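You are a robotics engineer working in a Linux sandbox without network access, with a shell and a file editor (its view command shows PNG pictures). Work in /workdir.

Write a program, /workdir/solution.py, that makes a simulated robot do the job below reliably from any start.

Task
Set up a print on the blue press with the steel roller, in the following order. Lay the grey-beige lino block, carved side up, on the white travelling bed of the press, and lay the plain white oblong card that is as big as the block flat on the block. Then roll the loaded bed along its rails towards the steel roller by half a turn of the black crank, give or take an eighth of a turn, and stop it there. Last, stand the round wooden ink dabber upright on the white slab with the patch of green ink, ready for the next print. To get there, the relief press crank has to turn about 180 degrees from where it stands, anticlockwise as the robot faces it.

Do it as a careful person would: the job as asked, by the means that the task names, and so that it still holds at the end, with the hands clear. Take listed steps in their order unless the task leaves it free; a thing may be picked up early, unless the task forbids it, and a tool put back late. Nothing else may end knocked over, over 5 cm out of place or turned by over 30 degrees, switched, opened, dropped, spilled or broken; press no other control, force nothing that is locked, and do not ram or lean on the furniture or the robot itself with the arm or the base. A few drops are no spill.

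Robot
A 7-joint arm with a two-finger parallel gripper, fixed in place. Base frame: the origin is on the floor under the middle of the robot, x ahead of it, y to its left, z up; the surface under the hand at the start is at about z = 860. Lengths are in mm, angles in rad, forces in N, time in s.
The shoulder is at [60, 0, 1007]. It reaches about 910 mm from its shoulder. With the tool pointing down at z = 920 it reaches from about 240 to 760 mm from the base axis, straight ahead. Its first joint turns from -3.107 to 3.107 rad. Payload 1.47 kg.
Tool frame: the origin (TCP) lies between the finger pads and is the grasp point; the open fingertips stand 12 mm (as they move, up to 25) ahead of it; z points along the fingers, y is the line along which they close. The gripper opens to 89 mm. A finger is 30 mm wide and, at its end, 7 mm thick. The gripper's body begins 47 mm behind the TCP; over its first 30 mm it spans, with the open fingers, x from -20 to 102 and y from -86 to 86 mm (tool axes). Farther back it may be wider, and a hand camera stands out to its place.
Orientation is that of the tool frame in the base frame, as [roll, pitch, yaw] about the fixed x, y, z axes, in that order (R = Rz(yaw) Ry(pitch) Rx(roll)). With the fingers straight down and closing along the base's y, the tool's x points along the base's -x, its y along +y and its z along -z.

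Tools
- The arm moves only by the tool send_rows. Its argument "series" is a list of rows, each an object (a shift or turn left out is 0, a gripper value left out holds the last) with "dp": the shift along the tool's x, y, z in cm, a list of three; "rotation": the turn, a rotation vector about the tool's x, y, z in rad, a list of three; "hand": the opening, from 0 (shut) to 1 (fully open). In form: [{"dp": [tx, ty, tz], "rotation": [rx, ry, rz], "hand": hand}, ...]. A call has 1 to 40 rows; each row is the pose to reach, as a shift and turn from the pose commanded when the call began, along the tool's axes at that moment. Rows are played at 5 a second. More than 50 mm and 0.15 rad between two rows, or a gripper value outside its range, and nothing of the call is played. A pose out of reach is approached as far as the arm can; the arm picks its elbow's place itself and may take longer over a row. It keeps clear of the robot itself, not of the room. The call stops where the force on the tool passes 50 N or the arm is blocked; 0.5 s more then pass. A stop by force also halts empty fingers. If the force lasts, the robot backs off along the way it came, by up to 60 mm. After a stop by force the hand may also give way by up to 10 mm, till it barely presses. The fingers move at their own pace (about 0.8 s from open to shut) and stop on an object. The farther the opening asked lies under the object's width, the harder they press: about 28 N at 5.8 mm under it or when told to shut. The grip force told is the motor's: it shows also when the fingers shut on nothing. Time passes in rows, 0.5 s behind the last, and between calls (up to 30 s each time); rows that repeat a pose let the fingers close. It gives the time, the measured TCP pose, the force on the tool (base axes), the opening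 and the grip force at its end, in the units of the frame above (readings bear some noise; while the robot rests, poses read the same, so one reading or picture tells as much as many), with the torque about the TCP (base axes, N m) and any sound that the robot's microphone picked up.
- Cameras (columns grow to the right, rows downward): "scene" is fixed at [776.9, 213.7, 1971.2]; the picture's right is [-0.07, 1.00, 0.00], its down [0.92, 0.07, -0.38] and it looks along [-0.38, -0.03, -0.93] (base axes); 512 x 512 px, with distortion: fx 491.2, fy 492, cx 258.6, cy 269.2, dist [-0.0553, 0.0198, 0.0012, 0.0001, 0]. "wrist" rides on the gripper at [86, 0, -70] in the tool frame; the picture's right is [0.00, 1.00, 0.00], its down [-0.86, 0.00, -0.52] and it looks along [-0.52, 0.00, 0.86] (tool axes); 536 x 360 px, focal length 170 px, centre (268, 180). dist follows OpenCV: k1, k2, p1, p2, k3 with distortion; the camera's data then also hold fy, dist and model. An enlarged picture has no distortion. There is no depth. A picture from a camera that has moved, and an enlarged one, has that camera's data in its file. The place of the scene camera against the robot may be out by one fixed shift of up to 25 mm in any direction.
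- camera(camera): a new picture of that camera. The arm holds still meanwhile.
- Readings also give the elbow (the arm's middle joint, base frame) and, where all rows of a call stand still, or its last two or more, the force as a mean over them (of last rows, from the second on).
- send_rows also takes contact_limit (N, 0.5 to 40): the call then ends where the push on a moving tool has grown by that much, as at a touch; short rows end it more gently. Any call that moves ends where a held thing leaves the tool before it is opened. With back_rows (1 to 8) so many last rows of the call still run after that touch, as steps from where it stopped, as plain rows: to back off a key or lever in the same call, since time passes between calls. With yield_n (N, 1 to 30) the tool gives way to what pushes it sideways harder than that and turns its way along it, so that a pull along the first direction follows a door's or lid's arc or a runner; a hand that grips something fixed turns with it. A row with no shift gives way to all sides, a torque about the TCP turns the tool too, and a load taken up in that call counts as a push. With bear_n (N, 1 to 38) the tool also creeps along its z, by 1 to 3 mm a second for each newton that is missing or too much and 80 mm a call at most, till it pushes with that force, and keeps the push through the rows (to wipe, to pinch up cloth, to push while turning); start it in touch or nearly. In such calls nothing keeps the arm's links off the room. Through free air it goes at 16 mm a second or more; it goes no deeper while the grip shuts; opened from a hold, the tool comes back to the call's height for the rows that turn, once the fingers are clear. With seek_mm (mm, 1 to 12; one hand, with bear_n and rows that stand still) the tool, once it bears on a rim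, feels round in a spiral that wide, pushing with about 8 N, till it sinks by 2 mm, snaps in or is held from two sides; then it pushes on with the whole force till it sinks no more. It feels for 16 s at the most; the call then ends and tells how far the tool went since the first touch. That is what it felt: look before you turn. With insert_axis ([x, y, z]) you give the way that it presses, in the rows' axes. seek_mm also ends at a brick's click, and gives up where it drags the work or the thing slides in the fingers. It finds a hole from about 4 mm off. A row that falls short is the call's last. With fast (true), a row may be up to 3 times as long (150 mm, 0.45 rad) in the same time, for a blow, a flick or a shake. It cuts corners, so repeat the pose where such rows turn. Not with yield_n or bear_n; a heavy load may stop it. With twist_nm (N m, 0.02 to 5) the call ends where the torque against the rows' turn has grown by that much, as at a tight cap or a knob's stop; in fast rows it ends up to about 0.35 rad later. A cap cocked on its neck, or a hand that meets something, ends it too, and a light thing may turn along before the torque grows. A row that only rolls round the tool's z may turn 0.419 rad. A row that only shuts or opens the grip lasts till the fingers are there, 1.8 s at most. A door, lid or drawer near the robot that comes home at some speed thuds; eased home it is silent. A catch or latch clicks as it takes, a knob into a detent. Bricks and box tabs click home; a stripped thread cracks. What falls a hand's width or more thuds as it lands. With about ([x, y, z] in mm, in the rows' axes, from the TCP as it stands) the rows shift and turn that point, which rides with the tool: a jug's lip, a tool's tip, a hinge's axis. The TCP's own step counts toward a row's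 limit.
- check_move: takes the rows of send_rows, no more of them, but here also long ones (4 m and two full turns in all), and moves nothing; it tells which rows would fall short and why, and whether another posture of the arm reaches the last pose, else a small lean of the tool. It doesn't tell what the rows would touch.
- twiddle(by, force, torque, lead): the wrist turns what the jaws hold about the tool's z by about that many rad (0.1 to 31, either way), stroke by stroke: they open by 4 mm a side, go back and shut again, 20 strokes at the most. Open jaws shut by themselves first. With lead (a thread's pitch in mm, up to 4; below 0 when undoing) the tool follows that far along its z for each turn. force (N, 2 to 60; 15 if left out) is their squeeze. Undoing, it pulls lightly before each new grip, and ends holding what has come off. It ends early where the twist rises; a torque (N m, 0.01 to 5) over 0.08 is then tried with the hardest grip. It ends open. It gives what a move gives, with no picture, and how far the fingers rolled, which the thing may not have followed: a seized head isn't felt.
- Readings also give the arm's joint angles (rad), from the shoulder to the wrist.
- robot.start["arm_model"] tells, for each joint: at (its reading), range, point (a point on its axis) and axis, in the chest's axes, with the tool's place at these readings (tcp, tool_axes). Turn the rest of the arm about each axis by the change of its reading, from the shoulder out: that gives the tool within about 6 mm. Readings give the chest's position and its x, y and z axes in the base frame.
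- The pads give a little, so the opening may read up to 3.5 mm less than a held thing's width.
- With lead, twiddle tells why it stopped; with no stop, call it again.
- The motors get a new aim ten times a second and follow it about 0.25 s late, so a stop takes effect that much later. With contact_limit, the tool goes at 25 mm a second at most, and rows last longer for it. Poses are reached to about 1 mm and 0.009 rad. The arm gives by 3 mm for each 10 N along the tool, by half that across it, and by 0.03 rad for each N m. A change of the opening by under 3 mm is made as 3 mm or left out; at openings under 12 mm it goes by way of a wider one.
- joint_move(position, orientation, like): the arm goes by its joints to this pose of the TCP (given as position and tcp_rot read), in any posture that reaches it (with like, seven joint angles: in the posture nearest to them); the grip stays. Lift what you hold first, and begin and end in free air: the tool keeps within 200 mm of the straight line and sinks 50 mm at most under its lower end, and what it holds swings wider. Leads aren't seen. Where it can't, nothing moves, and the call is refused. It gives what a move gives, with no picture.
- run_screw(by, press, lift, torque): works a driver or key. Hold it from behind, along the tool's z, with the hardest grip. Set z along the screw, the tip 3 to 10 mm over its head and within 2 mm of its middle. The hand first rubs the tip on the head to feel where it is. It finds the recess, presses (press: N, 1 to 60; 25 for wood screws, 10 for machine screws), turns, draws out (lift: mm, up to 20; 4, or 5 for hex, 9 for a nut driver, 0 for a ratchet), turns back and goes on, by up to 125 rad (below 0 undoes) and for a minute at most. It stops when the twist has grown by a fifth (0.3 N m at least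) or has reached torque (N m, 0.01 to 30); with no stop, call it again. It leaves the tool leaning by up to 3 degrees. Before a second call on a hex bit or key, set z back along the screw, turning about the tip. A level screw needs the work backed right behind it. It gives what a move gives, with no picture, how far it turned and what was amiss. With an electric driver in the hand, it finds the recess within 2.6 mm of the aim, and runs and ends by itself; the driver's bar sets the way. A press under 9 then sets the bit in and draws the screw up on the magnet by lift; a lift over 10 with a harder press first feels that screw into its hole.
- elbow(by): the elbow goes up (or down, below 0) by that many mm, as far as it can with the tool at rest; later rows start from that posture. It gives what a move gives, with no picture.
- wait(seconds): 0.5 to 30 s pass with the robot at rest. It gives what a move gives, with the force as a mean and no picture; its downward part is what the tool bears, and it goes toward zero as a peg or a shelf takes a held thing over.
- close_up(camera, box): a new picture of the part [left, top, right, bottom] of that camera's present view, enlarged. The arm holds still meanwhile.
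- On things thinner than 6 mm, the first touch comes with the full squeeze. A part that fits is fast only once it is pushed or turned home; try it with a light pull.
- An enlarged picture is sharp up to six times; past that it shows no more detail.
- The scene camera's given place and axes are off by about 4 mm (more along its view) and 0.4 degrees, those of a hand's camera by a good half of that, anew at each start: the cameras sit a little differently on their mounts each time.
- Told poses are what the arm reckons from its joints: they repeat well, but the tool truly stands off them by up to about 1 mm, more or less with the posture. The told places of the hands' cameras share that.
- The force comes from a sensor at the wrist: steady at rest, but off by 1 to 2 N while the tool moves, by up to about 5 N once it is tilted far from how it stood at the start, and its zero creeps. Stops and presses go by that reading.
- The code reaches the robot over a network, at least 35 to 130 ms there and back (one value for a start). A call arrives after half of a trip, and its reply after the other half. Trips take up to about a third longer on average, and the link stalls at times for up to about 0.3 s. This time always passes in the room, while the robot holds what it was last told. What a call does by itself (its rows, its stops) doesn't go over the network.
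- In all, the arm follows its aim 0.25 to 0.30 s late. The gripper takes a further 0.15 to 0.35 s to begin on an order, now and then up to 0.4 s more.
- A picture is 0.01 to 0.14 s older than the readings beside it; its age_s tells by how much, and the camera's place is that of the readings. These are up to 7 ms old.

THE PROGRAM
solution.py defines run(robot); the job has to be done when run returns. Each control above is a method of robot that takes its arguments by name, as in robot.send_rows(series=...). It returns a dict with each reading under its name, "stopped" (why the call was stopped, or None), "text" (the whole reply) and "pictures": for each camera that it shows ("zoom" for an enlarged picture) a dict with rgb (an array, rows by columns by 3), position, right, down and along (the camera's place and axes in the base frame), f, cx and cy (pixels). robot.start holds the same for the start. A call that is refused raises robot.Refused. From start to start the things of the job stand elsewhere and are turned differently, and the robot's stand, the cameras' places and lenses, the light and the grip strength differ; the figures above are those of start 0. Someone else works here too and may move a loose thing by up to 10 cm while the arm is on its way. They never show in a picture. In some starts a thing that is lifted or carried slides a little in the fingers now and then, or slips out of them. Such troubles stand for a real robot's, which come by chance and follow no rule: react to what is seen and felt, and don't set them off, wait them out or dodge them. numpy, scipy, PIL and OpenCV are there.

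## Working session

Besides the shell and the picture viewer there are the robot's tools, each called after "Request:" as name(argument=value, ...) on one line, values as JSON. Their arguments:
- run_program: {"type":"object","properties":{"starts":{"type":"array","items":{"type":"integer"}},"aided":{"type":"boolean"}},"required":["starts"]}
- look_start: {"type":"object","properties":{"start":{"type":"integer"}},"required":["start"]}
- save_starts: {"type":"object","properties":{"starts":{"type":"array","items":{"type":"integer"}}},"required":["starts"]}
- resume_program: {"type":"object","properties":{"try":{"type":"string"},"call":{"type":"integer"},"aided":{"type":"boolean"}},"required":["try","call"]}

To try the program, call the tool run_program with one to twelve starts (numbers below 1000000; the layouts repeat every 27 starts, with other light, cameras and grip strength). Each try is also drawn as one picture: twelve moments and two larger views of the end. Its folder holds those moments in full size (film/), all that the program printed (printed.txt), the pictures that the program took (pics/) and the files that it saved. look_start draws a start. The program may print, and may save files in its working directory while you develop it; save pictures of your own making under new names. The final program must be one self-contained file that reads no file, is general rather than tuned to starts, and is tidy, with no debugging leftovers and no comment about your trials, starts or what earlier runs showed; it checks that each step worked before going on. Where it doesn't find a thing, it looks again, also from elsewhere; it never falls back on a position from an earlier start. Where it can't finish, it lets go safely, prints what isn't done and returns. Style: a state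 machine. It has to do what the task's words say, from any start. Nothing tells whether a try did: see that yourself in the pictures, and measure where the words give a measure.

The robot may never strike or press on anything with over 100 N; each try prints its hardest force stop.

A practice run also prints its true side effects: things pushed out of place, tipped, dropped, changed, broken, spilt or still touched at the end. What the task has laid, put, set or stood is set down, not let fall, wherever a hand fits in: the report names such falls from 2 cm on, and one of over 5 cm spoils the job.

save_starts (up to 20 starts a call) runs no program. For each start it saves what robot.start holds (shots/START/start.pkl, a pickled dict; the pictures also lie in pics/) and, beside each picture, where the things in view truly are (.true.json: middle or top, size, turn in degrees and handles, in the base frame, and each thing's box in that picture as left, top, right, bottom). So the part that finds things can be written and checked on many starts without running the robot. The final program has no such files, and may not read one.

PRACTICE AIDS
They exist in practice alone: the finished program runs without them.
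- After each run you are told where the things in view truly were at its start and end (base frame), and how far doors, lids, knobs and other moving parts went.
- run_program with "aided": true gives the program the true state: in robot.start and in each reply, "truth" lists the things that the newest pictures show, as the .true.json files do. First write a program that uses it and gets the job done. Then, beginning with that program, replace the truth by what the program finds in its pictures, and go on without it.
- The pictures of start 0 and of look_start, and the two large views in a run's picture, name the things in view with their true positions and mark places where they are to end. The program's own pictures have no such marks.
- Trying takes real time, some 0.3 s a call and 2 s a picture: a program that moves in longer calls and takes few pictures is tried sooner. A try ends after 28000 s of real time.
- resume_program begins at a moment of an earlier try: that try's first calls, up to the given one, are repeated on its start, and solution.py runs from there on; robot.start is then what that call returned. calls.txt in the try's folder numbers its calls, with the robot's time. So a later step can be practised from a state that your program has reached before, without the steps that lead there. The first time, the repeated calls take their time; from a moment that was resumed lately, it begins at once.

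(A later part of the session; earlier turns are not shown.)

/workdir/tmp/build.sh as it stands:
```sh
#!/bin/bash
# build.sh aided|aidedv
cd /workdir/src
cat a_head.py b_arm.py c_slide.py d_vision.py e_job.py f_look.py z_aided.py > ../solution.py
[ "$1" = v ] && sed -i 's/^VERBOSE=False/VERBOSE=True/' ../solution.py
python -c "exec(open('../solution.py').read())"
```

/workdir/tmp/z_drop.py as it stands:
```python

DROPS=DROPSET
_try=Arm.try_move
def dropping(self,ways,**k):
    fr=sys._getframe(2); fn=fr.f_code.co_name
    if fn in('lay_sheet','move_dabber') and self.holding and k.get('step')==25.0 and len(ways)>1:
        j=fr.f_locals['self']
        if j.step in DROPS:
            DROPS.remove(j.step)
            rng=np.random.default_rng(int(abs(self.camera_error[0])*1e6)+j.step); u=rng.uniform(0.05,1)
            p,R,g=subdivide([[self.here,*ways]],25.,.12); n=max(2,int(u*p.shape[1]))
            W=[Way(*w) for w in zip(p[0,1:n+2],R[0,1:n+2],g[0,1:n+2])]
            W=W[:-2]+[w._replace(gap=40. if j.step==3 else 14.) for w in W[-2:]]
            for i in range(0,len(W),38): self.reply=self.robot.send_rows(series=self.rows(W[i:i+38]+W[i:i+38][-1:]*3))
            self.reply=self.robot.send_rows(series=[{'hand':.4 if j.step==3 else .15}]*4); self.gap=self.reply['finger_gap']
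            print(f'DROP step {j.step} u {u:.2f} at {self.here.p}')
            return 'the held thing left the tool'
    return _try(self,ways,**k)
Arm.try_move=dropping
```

```bash
cd /workdir; grep -vE "approach" runs/056_start2034/log.txt | cut -c1-130 | head -40
```

```text
  bench True block [-168.2 -201.7   -1.5] z860 err [-0.3 -0.1 -0.4] z860 t1 edge -378.1 up True | card [-131.  -289.3    0.7] z860
-> part_sheets (step 0, t=130)
   feel True 0.1
  bench True block [-167.  -180.3   -1.9] z860 err [ 0.2 -0.6  0.2] z860 t0 edge -377.6 up True
-> slide_sheet (step 0, t=156)
-> clear_card (step 0, t=162)
   feel True 0.5
  bench True card [  88.  -298.2    0.3] z860 err [0.2 0.1 0.4] z860 t0 edge -378.2 up True
  bench True block [-166.6 -180.    -1.9] z860 err [ 0.5 -0.3  0.3] z860 t0 edge -377.8 up True
-> slide_sheet (step 0, t=196)
   feel True 0.2
  bench True block [ -81.2 -218.7  -40. ] z860 err [0.5 0.1 0.1] z860 t0 edge -378.0 up True
-> slide_sheet (step 0, t=227)
   feel True -0.5
  bench True block [ -64.3 -358.6   51.7] z860 err [ 0.7 -1.2 -0.2] z860 t0 edge -378.0 up True | card [  87.6 -298.5    0.4] z860
-> lay_sheet (step 0, t=260)
  MOVED block [ -64.3 -358.6   51.7] z860 err [ 0.7 -1.2 -0.2] z860 t0
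  bench True block [ -64.1 -358.7   51.7] z860 err [ 0.9 -1.3 -0.1] z860 t0 edge -378.0 up True | card [  87.8 -298.6    0.3] z860
-> lay_sheet (step 0, t=277)
   grip 0 5.6 26.9
   feel True 0.6
  bed True block [-167.5   -1.    -1.3] z946 err [ 1.5 -1.6 -0.2] z946 t0 | 
-> check_sheet (step 0, t=317)
  bench True card [  88.3 -298.1    0.4] z860 err [0.4 0.3 0.5] z860 t0 edge -378.2 up True
-> slide_sheet (step 1, t=325)
   feel True 0.4
  bench True card [  89.  -363.4    0.5] z860 err [ 0.6 -0.7  0.6] z860 t0 edge -378.2 up True
-> lay_sheet (step 1, t=349)
   grip 0 0.7 23.5
   feel True 3.9
  bed True card [-167.4   -0.8   -0.9] z952 err [ 0.8 -0.7  0.2] z952 t0 | block [-167.5   -1.    -0.9] z946 err [ 1.5 -1.6  0.2] 
-> check_sheet (step 1, t=391)
-> find_crank (step 2, t=391)
  crank 0 bed -162.3 frame err [-0.6  0.3] -0.1 true crank 0.0
-> turn_crank (step 2, t=396)
   grip 20 23.1 16.8
   grip 44 43.9 0.0
-> find_crank (step 2, t=421)
  crank 179 bed -75.1 frame err [-0.6  0.3] -0.1 true crank 180.3
-> find_dabber (step 3, t=429)
```

```bash
cd /workdir; cp -r src tmp/src_v7; bash tmp/build.sh; sed 's/DROPSET/{0,1,3}/' tmp/z_drop.py >> solution.py
```

```text
(no output)
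```

Request:
run_program(starts=[2060,2062,2064,2066,2068,2070,2072,2074], aided=true)

```text
start 2060: the program ran to its end; ended at 669 s after 361 calls; force stops 0; side effects: none; picture: runs/057_start2060/film.png
truly, at the start (base frame, mm): lino block middle [652.0, 54.0, 863.0], turned -16.0 degrees; relief press bed top top [684.0, 405.0, 946.0], turned -45.0 degrees; printing card middle [502.0, 177.0, 860.0], turned -44.0 degrees; relief press crank middle [793.0, 284.0, 984.0], turned to 0.0 degrees (shut 0.0, open 667.0); ink dabber middle [374.0, 241.0, 907.0], turned -81.0 degrees; ink slab middle [850.0, -75.0, 864.0], turned 82.0 degrees
truly, at the end (base frame, mm): lino block middle [744.0, 347.0, 949.0], turned -46.0 degrees; relief press bed top top [746.0, 343.0, 946.0], turned -45.0 degrees; printing card middle [743.0, 346.0, 953.0], turned -46.0 degrees; relief press crank middle [793.0, 284.0, 976.0], turned to 180.8 degrees (shut 0.0, open 667.0); ink dabber middle [849.0, -75.0, 915.0], turned -86.0 degrees; ink slab middle [850.0, -75.0, 864.0], turned 82.0 degrees
truly, parts that move: relief press crank turns from 0 (shut) to 667 (open) degrees: 0 at the start, 0 to 180.8 on the way, 180.8 at the end; relief press bed slides from 0 (shut) to 326 (open) mm: 0 at the start, 0 to 88.4 on the way, 88.4 at the end; lino drawer slides from 0 (shut) to 416 (open) mm: 0 at the start, 0 to 0 on the way, 0 at the end; tenth drying rack leaf turns from 0 (shut) to 40 (open) degrees: -0 at the start, -0 to -0 on the way, -0 at the end; ninth drying rack leaf turns from 0 (shut) to 40 (open) degrees: -0 at the start, -0 to -0 on the way, -0 at the end; eighth drying rack leaf turns from 0 (shut) to 40 (open) degrees: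 -0 at the start, -0 to -0 on the way, -0 at the end; card drawer slides from 0 (shut) to 416 (open) mm: 0 at the start, 0 to 0 on the way, 0 at the end; seventh drying rack leaf turns from 0 (shut) to 40 (open) degrees: -0 at the start, -0 to -0 on the way, -0 at the end
DROP step 0 u 0.85 at [-193.1 -119.3 1039.2]
lay_sheet: the held thing left the tool
DROP step 1 u 0.32 at [-152.3 -238.6  940.6]
lay_sheet: the held thing left the tool
DROP step 3 u 0.16 at [-218.6 -324.3  939.1]
move_dabber: the held thing left the tool
Done: the block and the card lie on the bed, the crank is turned and the dabber stands on the ink.
{'slide_0': 6, 'lay_sh0': 2, 'slide_1': 4, 'lay_sh1': 2, 'move_d3': 2}

start 2062: the program ran to its end; ended at 450 s after 218 calls; force stops 0; side effects: none; picture: runs/057_start2062/film.png
truly, at the start (base frame, mm): lino block middle [516.0, 144.0, 863.0], turned 41.0 degrees; relief press bed top top [578.0, 440.0, 946.0], turned -45.0 degrees; printing card middle [396.0, 212.0, 860.0], turned -44.0 degrees; relief press crank middle [687.0, 319.0, 984.0], turned to 0.0 degrees (shut 0.0, open 667.0); ink dabber middle [261.0, 340.0, 907.0], turned -156.0 degrees; ink slab middle [721.0, -1.0, 864.0], turned -176.0 degrees; relief press bed middle [578.0, 440.0, 940.0], slid to 0.0 (shut 0.0, open 326.0)
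truly, at the end (base frame, mm): lino block middle [526.0, 396.0, 949.0], turned -44.0 degrees; relief press bed top top [578.0, 440.0, 946.0], turned -45.0 degrees; printing card middle [396.0, 212.0, 860.0], turned -44.0 degrees; relief press crank middle [687.0, 319.0, 984.0], turned to 0.0 degrees (shut 0.0, open 667.0); ink dabber middle [261.0, 340.0, 907.0], turned -156.0 degrees; ink slab middle [721.0, -1.0, 864.0], turned -176.0 degrees; relief press bed middle [578.0, 440.0, 940.0], slid to 0.0 (shut 0.0, open 326.0)
truly, parts that move: relief press crank turns from 0 (shut) to 667 (open) degrees: 0 at the start, 0 to 0 on the way, 0 at the end; relief press bed slides from 0 (shut) to 326 (open) mm: 0 at the start, 0 to 0 on the way, 0 at the end; tenth drying rack leaf turns from 0 (shut) to 40 (open) degrees: -0 at the start, -0 to -0 on the way, -0 at the end; ninth drying rack leaf turns from 0 (shut) to 40 (open) degrees: -0 at the start, -0 to -0 on the way, -0 at the end; eighth drying rack leaf turns from 0 (shut) to 40 (open) degrees: -0 at the start, -0 to -0 on the way, -0 at the end; lino drawer slides from 0 (shut) to 416 (open) mm: 0 at the start, 0 to 0 on the way, 0 at the end; flower press platen slides from 0 (shut) to 33 (open) mm: 0 at the start, 0 to 0 on the way, 0 at the end; flower press screw turns from 0 (shut) to 1440 (open) degrees: 0 at the start, 0 to 0 on the way, 0 at the end
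DROP step 0 u 1.00 at [-179.7  -49.4 1041.3]
lay_sheet: the held thing left the tool
square_sheet: the arm fell short
square_sheet: the arm fell short
square_sheet: the arm fell short
square_sheet: the arm fell short
square_sheet: the arm fell short
square_sheet: the arm fell short
square_sheet: the arm fell short
Not finished (too many tries): the block is not laid on the bed; the card is not laid on the block; the crank 
{'recove0': 8, 'square0': 8}

start 2064: the program ran to its end; ended at 181 s after 125 calls; force stops 0; side effects: lino block tipped; lino block was dropped, not set down; lino block was let fall 11 cm into its place; picture: runs/057_start2064/film.png
truly, at the start (base frame, mm): lino block middle [618.0, 52.0, 863.0], turned -9.0 degrees; relief press bed top top [684.0, 405.0, 946.0], turned -45.0 degrees; printing card middle [502.0, 177.0, 860.0], turned -44.0 degrees; relief press crank middle [793.0, 284.0, 984.0], turned to 0.0 degrees (shut 0.0, open 667.0); ink dabber middle [575.0, 225.0, 907.0], turned -84.0 degrees; ink slab middle [738.0, -92.0, 864.0], turned 4.0 degrees
truly, at the end (base frame, mm): lino block middle [567.0, 214.0, 873.0], turned -82.0 degrees; relief press bed top top [684.0, 405.0, 946.0], turned -45.0 degrees; printing card middle [480.0, 156.0, 860.0], turned -43.0 degrees; relief press crank middle [793.0, 284.0, 984.0], turned to 0.0 degrees (shut 0.0, open 667.0); ink dabber middle [628.0, 235.0, 907.0], turned -56.0 degrees; ink slab middle [738.0, -92.0, 864.0], turned 4.0 degrees; relief press bed middle [684.0, 405.0, 940.0], slid to 0.0 (shut 0.0, open 326.0)
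truly, parts that move: relief press crank turns from 0 (shut) to 667 (open) degrees: 0 at the start, 0 to 0 on the way, 0 at the end; relief press bed slides from 0 (shut) to 326 (open) mm: 0 at the start, 0 to 0 on the way, 0 at the end; lino drawer slides from 0 (shut) to 416 (open) mm: 0 at the start, 0 to 0 on the way, 0 at the end; tenth drying rack leaf turns from 0 (shut) to 40 (open) degrees: -0 at the start, -0 to -0 on the way, -0 at the end; ninth drying rack leaf turns from 0 (shut) to 40 (open) degrees: -0 at the start, -0 to -0 on the way, -0 at the end; eighth drying rack leaf turns from 0 (shut) to 40 (open) degrees: -0 at the start, -0 to -0 on the way, -0 at the end; seventh drying rack leaf turns from 0 (shut) to 40 (open) degrees: -0 at the start, -0 to -0 on the way, -0 at the end; card drawer slides from 0 (shut) to 416 (open) mm: 0 at the start, 0 to 0 on the way, 0 at the end
DROP step 0 u 0.57 at [-189.9 -289.5 1039. ]
lay_sheet: the held thing left the tool
part_sheets: no way for the arm to part block and card
part_sheets: no way for the arm to part block and card
part_sheets: no way for the arm to part block and card
part_sheets: no way for the arm to part block and card
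part_sheets: no way for the arm to part block and card
Not finished (too many tries): the block is not laid on the bed; the card is not laid on the block; the crank 
{'recove0': 6, 'part_s0': 7}

start 2066: the program ran to its end; ended at 615 s after 364 calls; force stops 0; side effects: none; picture: runs/057_start2066/film.png
truly, at the start (base frame, mm): lino block middle [458.0, 276.0, 863.0], turned 16.0 degrees; relief press bed top top [507.0, 582.0, 946.0], turned -45.0 degrees; printing card middle [325.0, 353.0, 860.0], turned -44.0 degrees; relief press crank middle [616.0, 461.0, 984.0], turned to 0.0 degrees (shut 0.0, open 667.0); ink dabber middle [217.0, 407.0, 907.0], turned -104.0 degrees; ink slab middle [551.0, 77.0, 864.0], turned 46.0 degrees
truly, at the end (base frame, mm): lino block middle [567.0, 524.0, 949.0], turned -46.0 degrees; relief press bed top top [570.0, 519.0, 946.0], turned -45.0 degrees; printing card middle [566.0, 522.0, 953.0], turned -45.0 degrees; relief press crank middle [616.0, 461.0, 976.0], turned to 180.5 degrees (shut 0.0, open 667.0); ink dabber middle [551.0, 79.0, 915.0], turned -126.0 degrees; ink slab middle [551.0, 77.0, 864.0], turned 46.0 degrees; cosmos blossom middle [742.0, -78.0, 862.0], turned 45.0 degrees; flower press screw middle [898.0, -7.0, 1033.0], turned to 0.0 degrees (shut 0.0, open 1440.0)
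truly, parts that move: relief press crank turns from 0 (shut) to 667 (open) degrees: 0 at the start, 0 to 180.5 on the way, 180.5 at the end; relief press bed slides from 0 (shut) to 326 (open) mm: 0 at the start, 0 to 88.2 on the way, 88.2 at the end; tenth drying rack leaf turns from 0 (shut) to 40 (open) degrees: -0 at the start, -0 to -0 on the way, -0 at the end; ninth drying rack leaf turns from 0 (shut) to 40 (open) degrees: -0 at the start, -0 to -0 on the way, -0 at the end; lino drawer slides from 0 (shut) to 416 (open) mm: 0 at the start, 0 to 0 on the way, 0 at the end; flower press platen slides from 0 (shut) to 33 (open) mm: 0 at the start, 0 to 0 on the way, 0 at the end; eighth drying rack leaf turns from 0 (shut) to 40 (open) degrees: -0 at the start, -0 to -0 on the way, -0 at the end; seventh drying rack leaf turns from 0 (shut) to 40 (open) degrees: -0 at the start, -0 to -0 on the way, -0 at the end
DROP step 0 u 0.19 at [ -27.1 -277.8  962.6]
lay_sheet: the held thing left the tool
DROP step 1 u 0.45 at [-141.4 -261.7  960.7]
lay_sheet: the held thing left the tool
DROP step 3 u 0.09 at [-220.  -329.9  939.1]
move_dabber: the held thing left the tool
Done: the block and the card lie on the bed, the crank is turned and the dabber stands on the ink.
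{'slide_0': 4, 'lay_sh0': 2, 'slide_1': 6, 'lay_sh1': 2, 'move_d3': 2}

start 2068: the program ran to its end; ended at 522 s after 292 calls; force stops 0; side effects: lino block tipped; ink dabber tipped; ink dabber on the floor; lino block was dropped, not set down; lino block was let fall 14 cm into its place; picture: runs/057_start2068/film.png
truly, at the start (base frame, mm): lino block middle [372.0, 422.0, 863.0], turned 12.0 degrees; relief press bed top top [147.0, 670.0, 946.0], turned 0.0 degrees; printing card middle [180.0, 380.0, 860.0], turned 1.0 degrees; relief press crank middle [310.0, 662.0, 984.0], turned to 0.0 degrees (shut 0.0, open 667.0); ink dabber middle [59.0, 530.0, 907.0], turned -18.0 degrees; ink slab middle [558.0, 398.0, 864.0], turned 80.0 degrees; tenth drying rack leaf middle [-280.0, 693.0, 1065.0], turned to -0.0 degrees (shut 0.0, open 40.0); poster painting middle [-280.0, 670.0, 984.0], its own corners [[-400.0, 557.0, 984.0], [-141.0, 583.0, 983.0], [-161.0, 782.0, 984.0], [-420.0, 756.0, 983.0]], 100% lying open
truly, at the end (base frame, mm): lino block middle [57.0, 492.0, 871.0], turned 61.0 degrees; relief press bed top top [147.0, 670.0, 946.0], turned 0.0 degrees; printing card middle [345.0, 441.0, 860.0], turned 34.0 degrees; relief press crank middle [310.0, 662.0, 984.0], turned to -0.0 degrees (shut 0.0, open 667.0); ink slab middle [558.0, 398.0, 864.0], turned 80.0 degrees; relief press bed middle [147.0, 670.0, 940.0], slid to -0.0 (shut 0.0, open 326.0); tenth drying rack leaf middle [-280.0, 693.0, 1065.0], turned to -0.0 degrees (shut 0.0, open 40.0); poster painting middle [-280.0, 670.0, 984.0], its own corners [[-400.0, 557.0, 984.0], [-141.0, 583.0, 983.0], [-161.0, 782.0, 984.0], [-420.0, 756.0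, 983.0]], 100% lying open
truly, parts that move: relief press crank turns from 0 (shut) to 667 (open) degrees: 0 at the start, 0 to 0 on the way, -0 at the end; tenth drying rack leaf turns from 0 (shut) to 40 (open) degrees: -0 at the start, -0 to -0 on the way, -0 at the end; relief press bed slides from 0 (shut) to 326 (open) mm: 0 at the start, 0 to 0 on the way, -0 at the end; ninth drying rack leaf turns from 0 (shut) to 40 (open) degrees: -0 at the start, -0 to -0 on the way, -0 at the end; eighth drying rack leaf turns from 0 (shut) to 40 (open) degrees: -0 at the start, -0 to -0 on the way, -0 at the end; lino drawer slides from 0 (shut) to 416 (open) mm: 0 at the start, 0 to 0 on the way, 0 at the end; seventh drying rack leaf turns from 0 (shut) to 40 (open) degrees: -0 at the start, -0 to -0 on the way, -0 at the end; sixth drying rack leaf turns from 0 (shut) to 40 (open) degrees: -0 at the start, -0 to -0 on the way, -0 at the end
DROP step 0 u 0.76 at [-187.1 -189.9 1051.6]
lay_sheet: the held thing left the tool
Not finished (too many tries): the block is not laid on the bed; the card is not laid on the block; the crank 
{'slide_0': 17}

start 2070: the program ran to its end; ended at 440 s after 268 calls; force stops 0; side effects: none; picture: runs/057_start2070/film.png
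truly, at the start (base frame, mm): lino block middle [303.0, -214.0, 863.0], turned -86.0 degrees; relief press bed top top [620.0, -47.0, 946.0], turned -90.0 degrees; printing card middle [330.0, -80.0, 860.0], turned -89.0 degrees; relief press crank middle [612.0, -210.0, 984.0], turned to 0.0 degrees (shut 0.0, open 667.0); ink dabber middle [438.0, 25.0, 907.0], turned -1.0 degrees; ink slab middle [360.0, -553.0, 864.0], turned -159.0 degrees
truly, at the end (base frame, mm): lino block middle [619.0, -36.0, 949.0], turned -87.0 degrees; relief press bed top top [620.0, -47.0, 946.0], turned -90.0 degrees; printing card middle [484.0, -45.0, 881.0], turned -97.0 degrees; relief press crank middle [612.0, -210.0, 984.0], turned to 0.0 degrees (shut 0.0, open 667.0); ink dabber middle [438.0, 25.0, 907.0], turned -1.0 degrees; ink slab middle [360.0, -553.0, 864.0], turned -159.0 degrees; relief press bed middle [620.0, -47.0, 940.0], slid to 0.0 (shut 0.0, open 326.0)
truly, parts that move: relief press crank turns from 0 (shut) to 667 (open) degrees: 0 at the start, 0 to 0 on the way, 0 at the end; relief press bed slides from 0 (shut) to 326 (open) mm: 0 at the start, 0 to 0 on the way, 0 at the end; tenth drying rack leaf turns from 0 (shut) to 40 (open) degrees: -0 at the start, -0 to -0 on the way, -0 at the end; ninth drying rack leaf turns from 0 (shut) to 40 (open) degrees: -0 at the start, -0 to -0 on the way, -0 at the end; eighth drying rack leaf turns from 0 (shut) to 40 (open) degrees: -0 at the start, -0 to -0 on the way, -0 at the end; flower press screw turns from 0 (shut) to 1440 (open) degrees: 0 at the start, 0 to 0 on the way, 0 at the end; lino drawer slides from 0 (shut) to 416 (open) mm: 0 at the start, 0 to 0 on the way, 0 at the end;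 flower press platen slides from 0 (shut) to 33 (open) mm: 0 at the start, 0 to 0 on the way, 0 at the end
DROP step 0 u 0.42 at [-145.2 -263.4  963.4]
lay_sheet: the held thing left the tool
part_sheets: stopped in row 2: the held thing left the tool; the commanded pose is now the measured one
DROP step 1 u 0.89 at [-196.6  -74.1 1038.1]
lay_sheet: the held thing left the tool
slide_sheet: no push brings the card to the bench's edge
slide_sheet: no push brings the card to the bench's edge
slide_sheet: no push brings the card to the bench's edge
slide_sheet: no push brings the card to the bench's edge
slide_sheet: no push brings the card to the bench's edge
slide_sheet: no push brings the card to the bench's edge
slide_sheet: no push brings the card to the bench's edge
slide_sheet: no push brings the card to the bench's edge
Not finished (too many tries): the card is not laid on the block; the crank is not turned by half a turn; the 
{'slide_0': 4, 'lay_sh0': 2, 'recove0': 2, 'part_s0': 2, 'slide_1': 10, 'recove1': 9}

start 2072: the program ran to its end; ended at 523 s after 316 calls; force stops 0; side effects: none; picture: runs/057_start2072/film.png
truly, at the start (base frame, mm): lino block middle [510.0, 8.0, 863.0], turned -144.0 degrees; relief press bed top top [578.0, 370.0, 946.0], turned -45.0 degrees; printing card middle [396.0, 141.0, 860.0], turned -44.0 degrees; relief press crank middle [687.0, 249.0, 984.0], turned to 0.0 degrees (shut 0.0, open 667.0); ink dabber middle [356.0, 394.0, 907.0], turned 123.0 degrees; ink slab middle [661.0, -118.0, 864.0], turned 163.0 degrees; tenth drying rack leaf middle [293.0, 688.0, 1065.0], turned to -0.0 degrees (shut 0.0, open 40.0); poster painting middle [276.0, 672.0, 984.0], its own corners [[112.0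, 677.0, 984.0], [313.0, 512.0, 983.0], [440.0, 667.0, 984.0], [239.0, 831.0, 983.0]], 100% lying open; ninth drying rack leaf middle [293.0, 688.0, 980.0], turned to -0.0 degrees (shut 0.0, open 40.0); relief press bed middle [578.0, 370.0, 940.0], slid to 0.0 (shut 0.0, open 326.0); poster painting middle [276.0, 672.0, 899.0], its own corners [[112.0, 685.0, 899.0], [305.0, 510.0, 898.0], [439.0, 658.0, 899.0], [247.0, 833.0, 899.0]], 100% lying open; eighth drying rack leaf middle [293.0, 688.0, 895.0], turned to -0.0 degrees (shut 0.0, open 40.0)
truly, at the end (base frame, mm): lino block middle [622.0, 307.0, 949.0], turned 136.0 degrees; relief press bed top top [640.0, 307.0, 946.0], turned -45.0 degrees; printing card middle [623.0, 305.0, 953.0], turned -45.0 degrees; relief press crank middle [687.0, 249.0, 976.0], turned to 180.2 degrees (shut 0.0, open 667.0); ink dabber middle [657.0, -116.0, 915.0], turned 108.0 degrees; ink slab middle [661.0, -118.0, 864.0], turned 163.0 degrees; cosmos blossom middle [813.0, -290.0, 862.0], turned 45.0 degrees; flower press screw middle [969.0, -219.0, 1033.0], turned to 0.0 degrees (shut 0.0, open 1440.0)
truly, parts that move: relief press crank turns from 0 (shut) to 667 (open) degrees: 0 at the start, 0 to 180.2 on the way, 180.2 at the end; tenth drying rack leaf turns from 0 (shut) to 40 (open) degrees: -0 at the start, -0 to -0 on the way, -0 at the end; ninth drying rack leaf turns from 0 (shut) to 40 (open) degrees: -0 at the start, -0 to -0 on the way, -0 at the end; relief press bed slides from 0 (shut) to 326 (open) mm: 0 at the start, 0 to 88.1 on the way, 88.1 at the end; eighth drying rack leaf turns from 0 (shut) to 40 (open) degrees: -0 at the start, -0 to -0 on the way, -0 at the end; flower press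 platen slides from 0 (shut) to 33 (open) mm: 0 at the start, 0 to 0 on the way, 0 at the end; flower press screw turns from 0 (shut) to 1440 (open) degrees: 0 at the start, 0 to 0 on the way, 0 at the end; lino drawer slides from 0 (shut) to 416 (open) mm: 0 at the start, 0 to 0 on the way, 0 at the end
DROP step 0 u 0.96 at [-193.8  -46.8 1039.5]
lay_sheet: the held thing left the tool
DROP step 1 u 0.44 at [-165.5 -238.   939.5]
lay_sheet: the held thing left the tool
DROP step 3 u 0.28 at [-264.8 -232.3  938.8]
move_dabber: the held thing left the tool
Done: the block and the card lie on the bed, the crank is turned and the dabber stands on the ink.
{'slide_1': 5, 'lay_sh1': 2, 'move_d3': 2}

start 2074: the program ran to its end; ended at 405 s after 239 calls; force stops 0; side effects: none; picture: runs/057_start2074/film.png
truly, at the start (base frame, mm): lino block middle [566.0, 42.0, 863.0], turned 45.0 degrees; relief press bed top top [648.0, 370.0, 946.0], turned -45.0 degrees; printing card middle [467.0, 141.0, 860.0], turned -44.0 degrees; relief press crank middle [758.0, 248.0, 984.0], turned to 0.0 degrees (shut 0.0, open 667.0); ink dabber middle [423.0, 290.0, 907.0], turned -71.0 degrees; ink slab middle [809.0, -214.0, 864.0], turned 110.0 degrees
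truly, at the end (base frame, mm): lino block middle [645.0, 374.0, 949.0], turned -46.0 degrees; relief press bed top top [648.0, 370.0, 946.0], turned -45.0 degrees; printing card middle [595.0, 323.0, 949.0], turned -46.0 degrees; relief press crank middle [758.0, 248.0, 984.0], turned to 0.0 degrees (shut 0.0, open 667.0); ink dabber middle [423.0, 290.0, 907.0], turned -71.0 degrees; ink slab middle [809.0, -214.0, 864.0], turned 110.0 degrees; relief press bed middle [648.0, 370.0, 940.0], slid to 0.0 (shut 0.0, open 326.0); lino drawer middle [587.0, 238.0, 711.0], slid to 0.0 (shut 0.0, open 416.0); ink pot middle [796.0, 399.0, 1447.0], turned -56.0 degrees; ink pot middle [846.0, 349.0, 1447.0], turned -29.0 degrees
truly, parts that move: relief press crank turns from 0 (shut) to 667 (open) degrees: 0 at the start, 0 to 0 on the way, 0 at the end; relief press bed slides from 0 (shut) to 326 (open) mm: 0 at the start, 0 to 0 on the way, 0 at the end; lino drawer slides from 0 (shut) to 416 (open) mm: 0 at the start, 0 to 0 on the way, 0 at the end; tenth drying rack leaf turns from 0 (shut) to 40 (open) degrees: -0 at the start, -0 to -0 on the way, -0 at the end; ninth drying rack leaf turns from 0 (shut) to 40 (open) degrees: -0 at the start, -0 to -0 on the way, -0 at the end; eighth drying rack leaf turns from 0 (shut) to 40 (open) degrees: -0 at the start, -0 to -0 on the way, -0 at the end; seventh drying rack leaf turns from 0 (shut) to 40 (open) degrees: -0 at the start, -0 to -0 on the way, -0 at the end; card drawer slides from 0 (shut) to 416 (open) mm: 0 at the start, 0 to 0 on the way, 0 at the end
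DROP step 0 u 0.22 at [  79.8 -237.8  942.2]
lay_sheet: the held thing left the tool
lay_sheet: stopped in row 19: the held thing left the tool; the commanded pose is now the measured one
DROP step 1 u 0.95 at [-193.3  -49.4 1037.2]
lay_sheet: the held thing left the tool
Not finished (the card is nowhere to be seen): the card is not laid on the block; the crank is not turned by h
{'slide_0': 5, 'lay_sh0': 3, 'recove0': 2}
```

```bash
cd /workdir; for r in 020 021 022 023 030 035 047; do grep -H -A3 "left the tool" runs/${r}_*/log.txt | grep -E "move t=|bench|bed " | cut -c6-150; done; echo; grep -A12 DROP runs/057_start2062/log.txt | cut -c1-170; grep -A8 "left the tool" runs/057_start2074/log.txt | sed -n 12,24p | cut -c1-170
```

```text
020_start1112/log.txt:   move t=264 [-172.1 -264.   965.3] err [  22.2 -240.8  -74.2] f [-0.5  0.3  0.3] gap 0.0 stopped in row 17: the held thin
020_start1112/log.txt-  bench True card [ -91.2 -246.4   -0.2] z860 err [-0.8  1.3 -0.1] z860 t0 edge -378.8
020_start1112/log.txt:   move t=388 [ -51.9 -159.4  907. ] err [-51.4   0.2   8.1] f [ 2.  -0.8  0.9] gap 22.8 stopped in row 26: the held thing 
020_start1112/log.txt-  crank 141 bed -94.0 frame err [ 1.7 -0.7] -0.0 true crank 141.3
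022_start1109/log.txt:   move t=216 [ -25.4 -156.9  894.5] err [-26.5   1.1  -5.7] f [ 0.2 -1.6  4.8] gap 22.9 stopped in row 28: the held thing 
022_start1109/log.txt-  crank 161 bed -83.7 frame err [ 0.  -1.6] -0.5 true crank 163.6
022_start1113/log.txt:   move t=190 [ -56.3 -156.8  908.7] err [-55.9   1.2   8.5] f [2.8 0.6 1. ] gap 23.2 stopped in row 25: the held thing lef
022_start1113/log.txt-  crank 139 bed -95.3 frame err [-1.6  0.9] 0.0 true crank 139.7
022_start1115/log.txt:   move t=227 [ -31.4 -156.3  899.2] err [-31.    1.7  -1. ] f [-0.7 -0.4  0.1] gap 22.9 stopped in row 27: the held thing 
022_start1115/log.txt-  crank 158 bed -85.2 frame err [-1.4  1.4] 0.2 true crank 158.8
022_start1117/log.txt:   move t=255 [ -56.2 -158.6  915.1] err [-54.3  -0.6  14.9] f [0.9 0.4 1.1] gap 22.5 stopped in row 24: the held thing lef
022_start1117/log.txt-  crank 138 bed -95.6 frame err [0.4 0.7] 0.1 true crank 137.6
022_start1121/log.txt:   move t=248 [ -59.1 -159.   907.4] err [-58.4   1.2   9.4] f [0.2 0.1 0.9] gap 22.1 stopped in row 25: the held thing lef
022_start1121/log.txt-  crank 135 bed -96.5 frame err [0.1 1.4] 0.0 true crank 135.6
030_start46/log.txt:   move t=241 [-193.6 -288.1 1030.9] err [   0.9 -242.7   -5.2] f [-1.6 -1.9 -0.8] gap 0.0 stopped in row 12: the held thing 
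030_start46/log.txt-  bench True card [-174.  -244.3    1.5] z860 err [-1.1 -0.6 -0.3] z860 t0 edge -377.3
035_start3024/log.txt:   move t=237 [-194.4 -230.2 1053.7] err [   0.8 -185.6   17.6] f [-0.7 -0.8  0.1] gap 0.0 stopped in row 23: the held thin
035_start3024/log.txt-  bench True card [-170.1 -262.8   -3.7] z860 edge -377.9
035_start3026/log.txt:   move t=225 [ -79.3 -158.3  943.3] err [-6.  -0.3  1.2] f [ 0.1 -0.6  0.7] gap 23.2 stopped in row 10: the held thing lef
035_start3026/log.txt-  crank 110 bed -108.4 
035_start3032/log.txt:   move t=188 [-193.4  -47.6 1035.3] err [-1.5 -0.5 -0.8] f [0.1 0.  0.1] gap 0.0 stopped in row 24: the held thing left th
035_start3032/log.txt-  bench False card - z860 edge -378.9
035_start3032/log.txt-  bed True card [-170.9   -7.2   -7.7] z952 | block [-166.6    1.3   -0.7] z946

DROP step 0 u 1.00 at [-179.7  -49.4 1041.3]
lay_sheet: the held thing left the tool
   grip 44 44.0 0.3
  bench False block - z860 edge -377.1 up True
  bed True block [-168.3  -61.1    3.2] z946 err [ 0.5 -0.5  0.1] z946 t0 | 
-> check_sheet (step 0, t=136)
-> square_sheet (step 0, t=136)
   approach 4/110 q [ 0.6  0.1  0.1  1.8  0.   1.  -0.1]
   feel False -3.8
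   move t=170 [-167.1 -133.9 1004.8] err [ 0.1  0.6 -9.5] f [ 0.  -0.3  0.4] gap 0.0 the arm fell short
square_sheet: the arm fell short
   grip 44 43.6 0.0
  bed True block [-168.5  -60.9    3.1] z946 err [ 0.3 -0.3  0. ] z946 t0 | 
lay_sheet: stopped in row 19: the held thing left the tool; the commanded pose is now the measured one
   grip 44 43.7 0.1
  bench True block [ -86.  -197.2    2.5] z860 err [-0.3  0.2  0.5] z860 t0 edge -378.8 up True | card [-131.1 -289.7    0.6] z860 err [-0.9  0.3 -0.4] z860 t0
-> slide_sheet (step 0, t=171)
   approach 1/84 q [ 0.4  0.1  0.1  1.9 -0.   1.1  1.2]
   feel True 0.6
  bench True block [ -27.8 -201.8   -8.7] z860 err [-0.2  1.4  0.3] z860 t0 edge -378.7 up True | card [-131.  -289.9    0.7] z860 err [-0.8  0.2 -0.3] z860 t0
-> slide_sheet (step 0, t=199)
   approach 72/84 q [ 0.4 -0.1 -0.   2.4  0.5  0.3 -0.7]
--
lay_sheet: the held thing left the tool
   grip 44 43.9 0.0
  bench False card - z860 edge -378.7 up Truegrep: runs/021_*/log.txt: No such file or directory
```

```bash
cd /workdir; ls; ls runs | tail -20; wc -l src/*.py; cat tmp/build.sh
```

```text
pics
runs
shots
solution.py
src
start0
tmp
047_start3044
047_start3045
047_start3046
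048_start2026
049_start2026
050_start2026
051_start2026
052_start2026
053_start2026
054_start2034
055_start2051
056_start2034
057_start2060
057_start2062
057_start2064
057_start2066
057_start2068
057_start2070
057_start2072
057_start2074
   260 src/a_head.py
   240 src/b_arm.py
   275 src/c_slide.py
   422 src/d_vision.py
   479 src/e_job.py
   148 src/f_look.py
    63 src/z_aided.py
  1887 total
#!/bin/bash
# build.sh aided|aidedv
cd /workdir/src
cat a_head.py b_arm.py c_slide.py d_vision.py e_job.py f_look.py z_aided.py > ../solution.py
[ "$1" = v ] && sed -i 's/^VERBOSE=False/VERBOSE=True/' ../solution.py
python -c "exec(open('../solution.py').read())"
```

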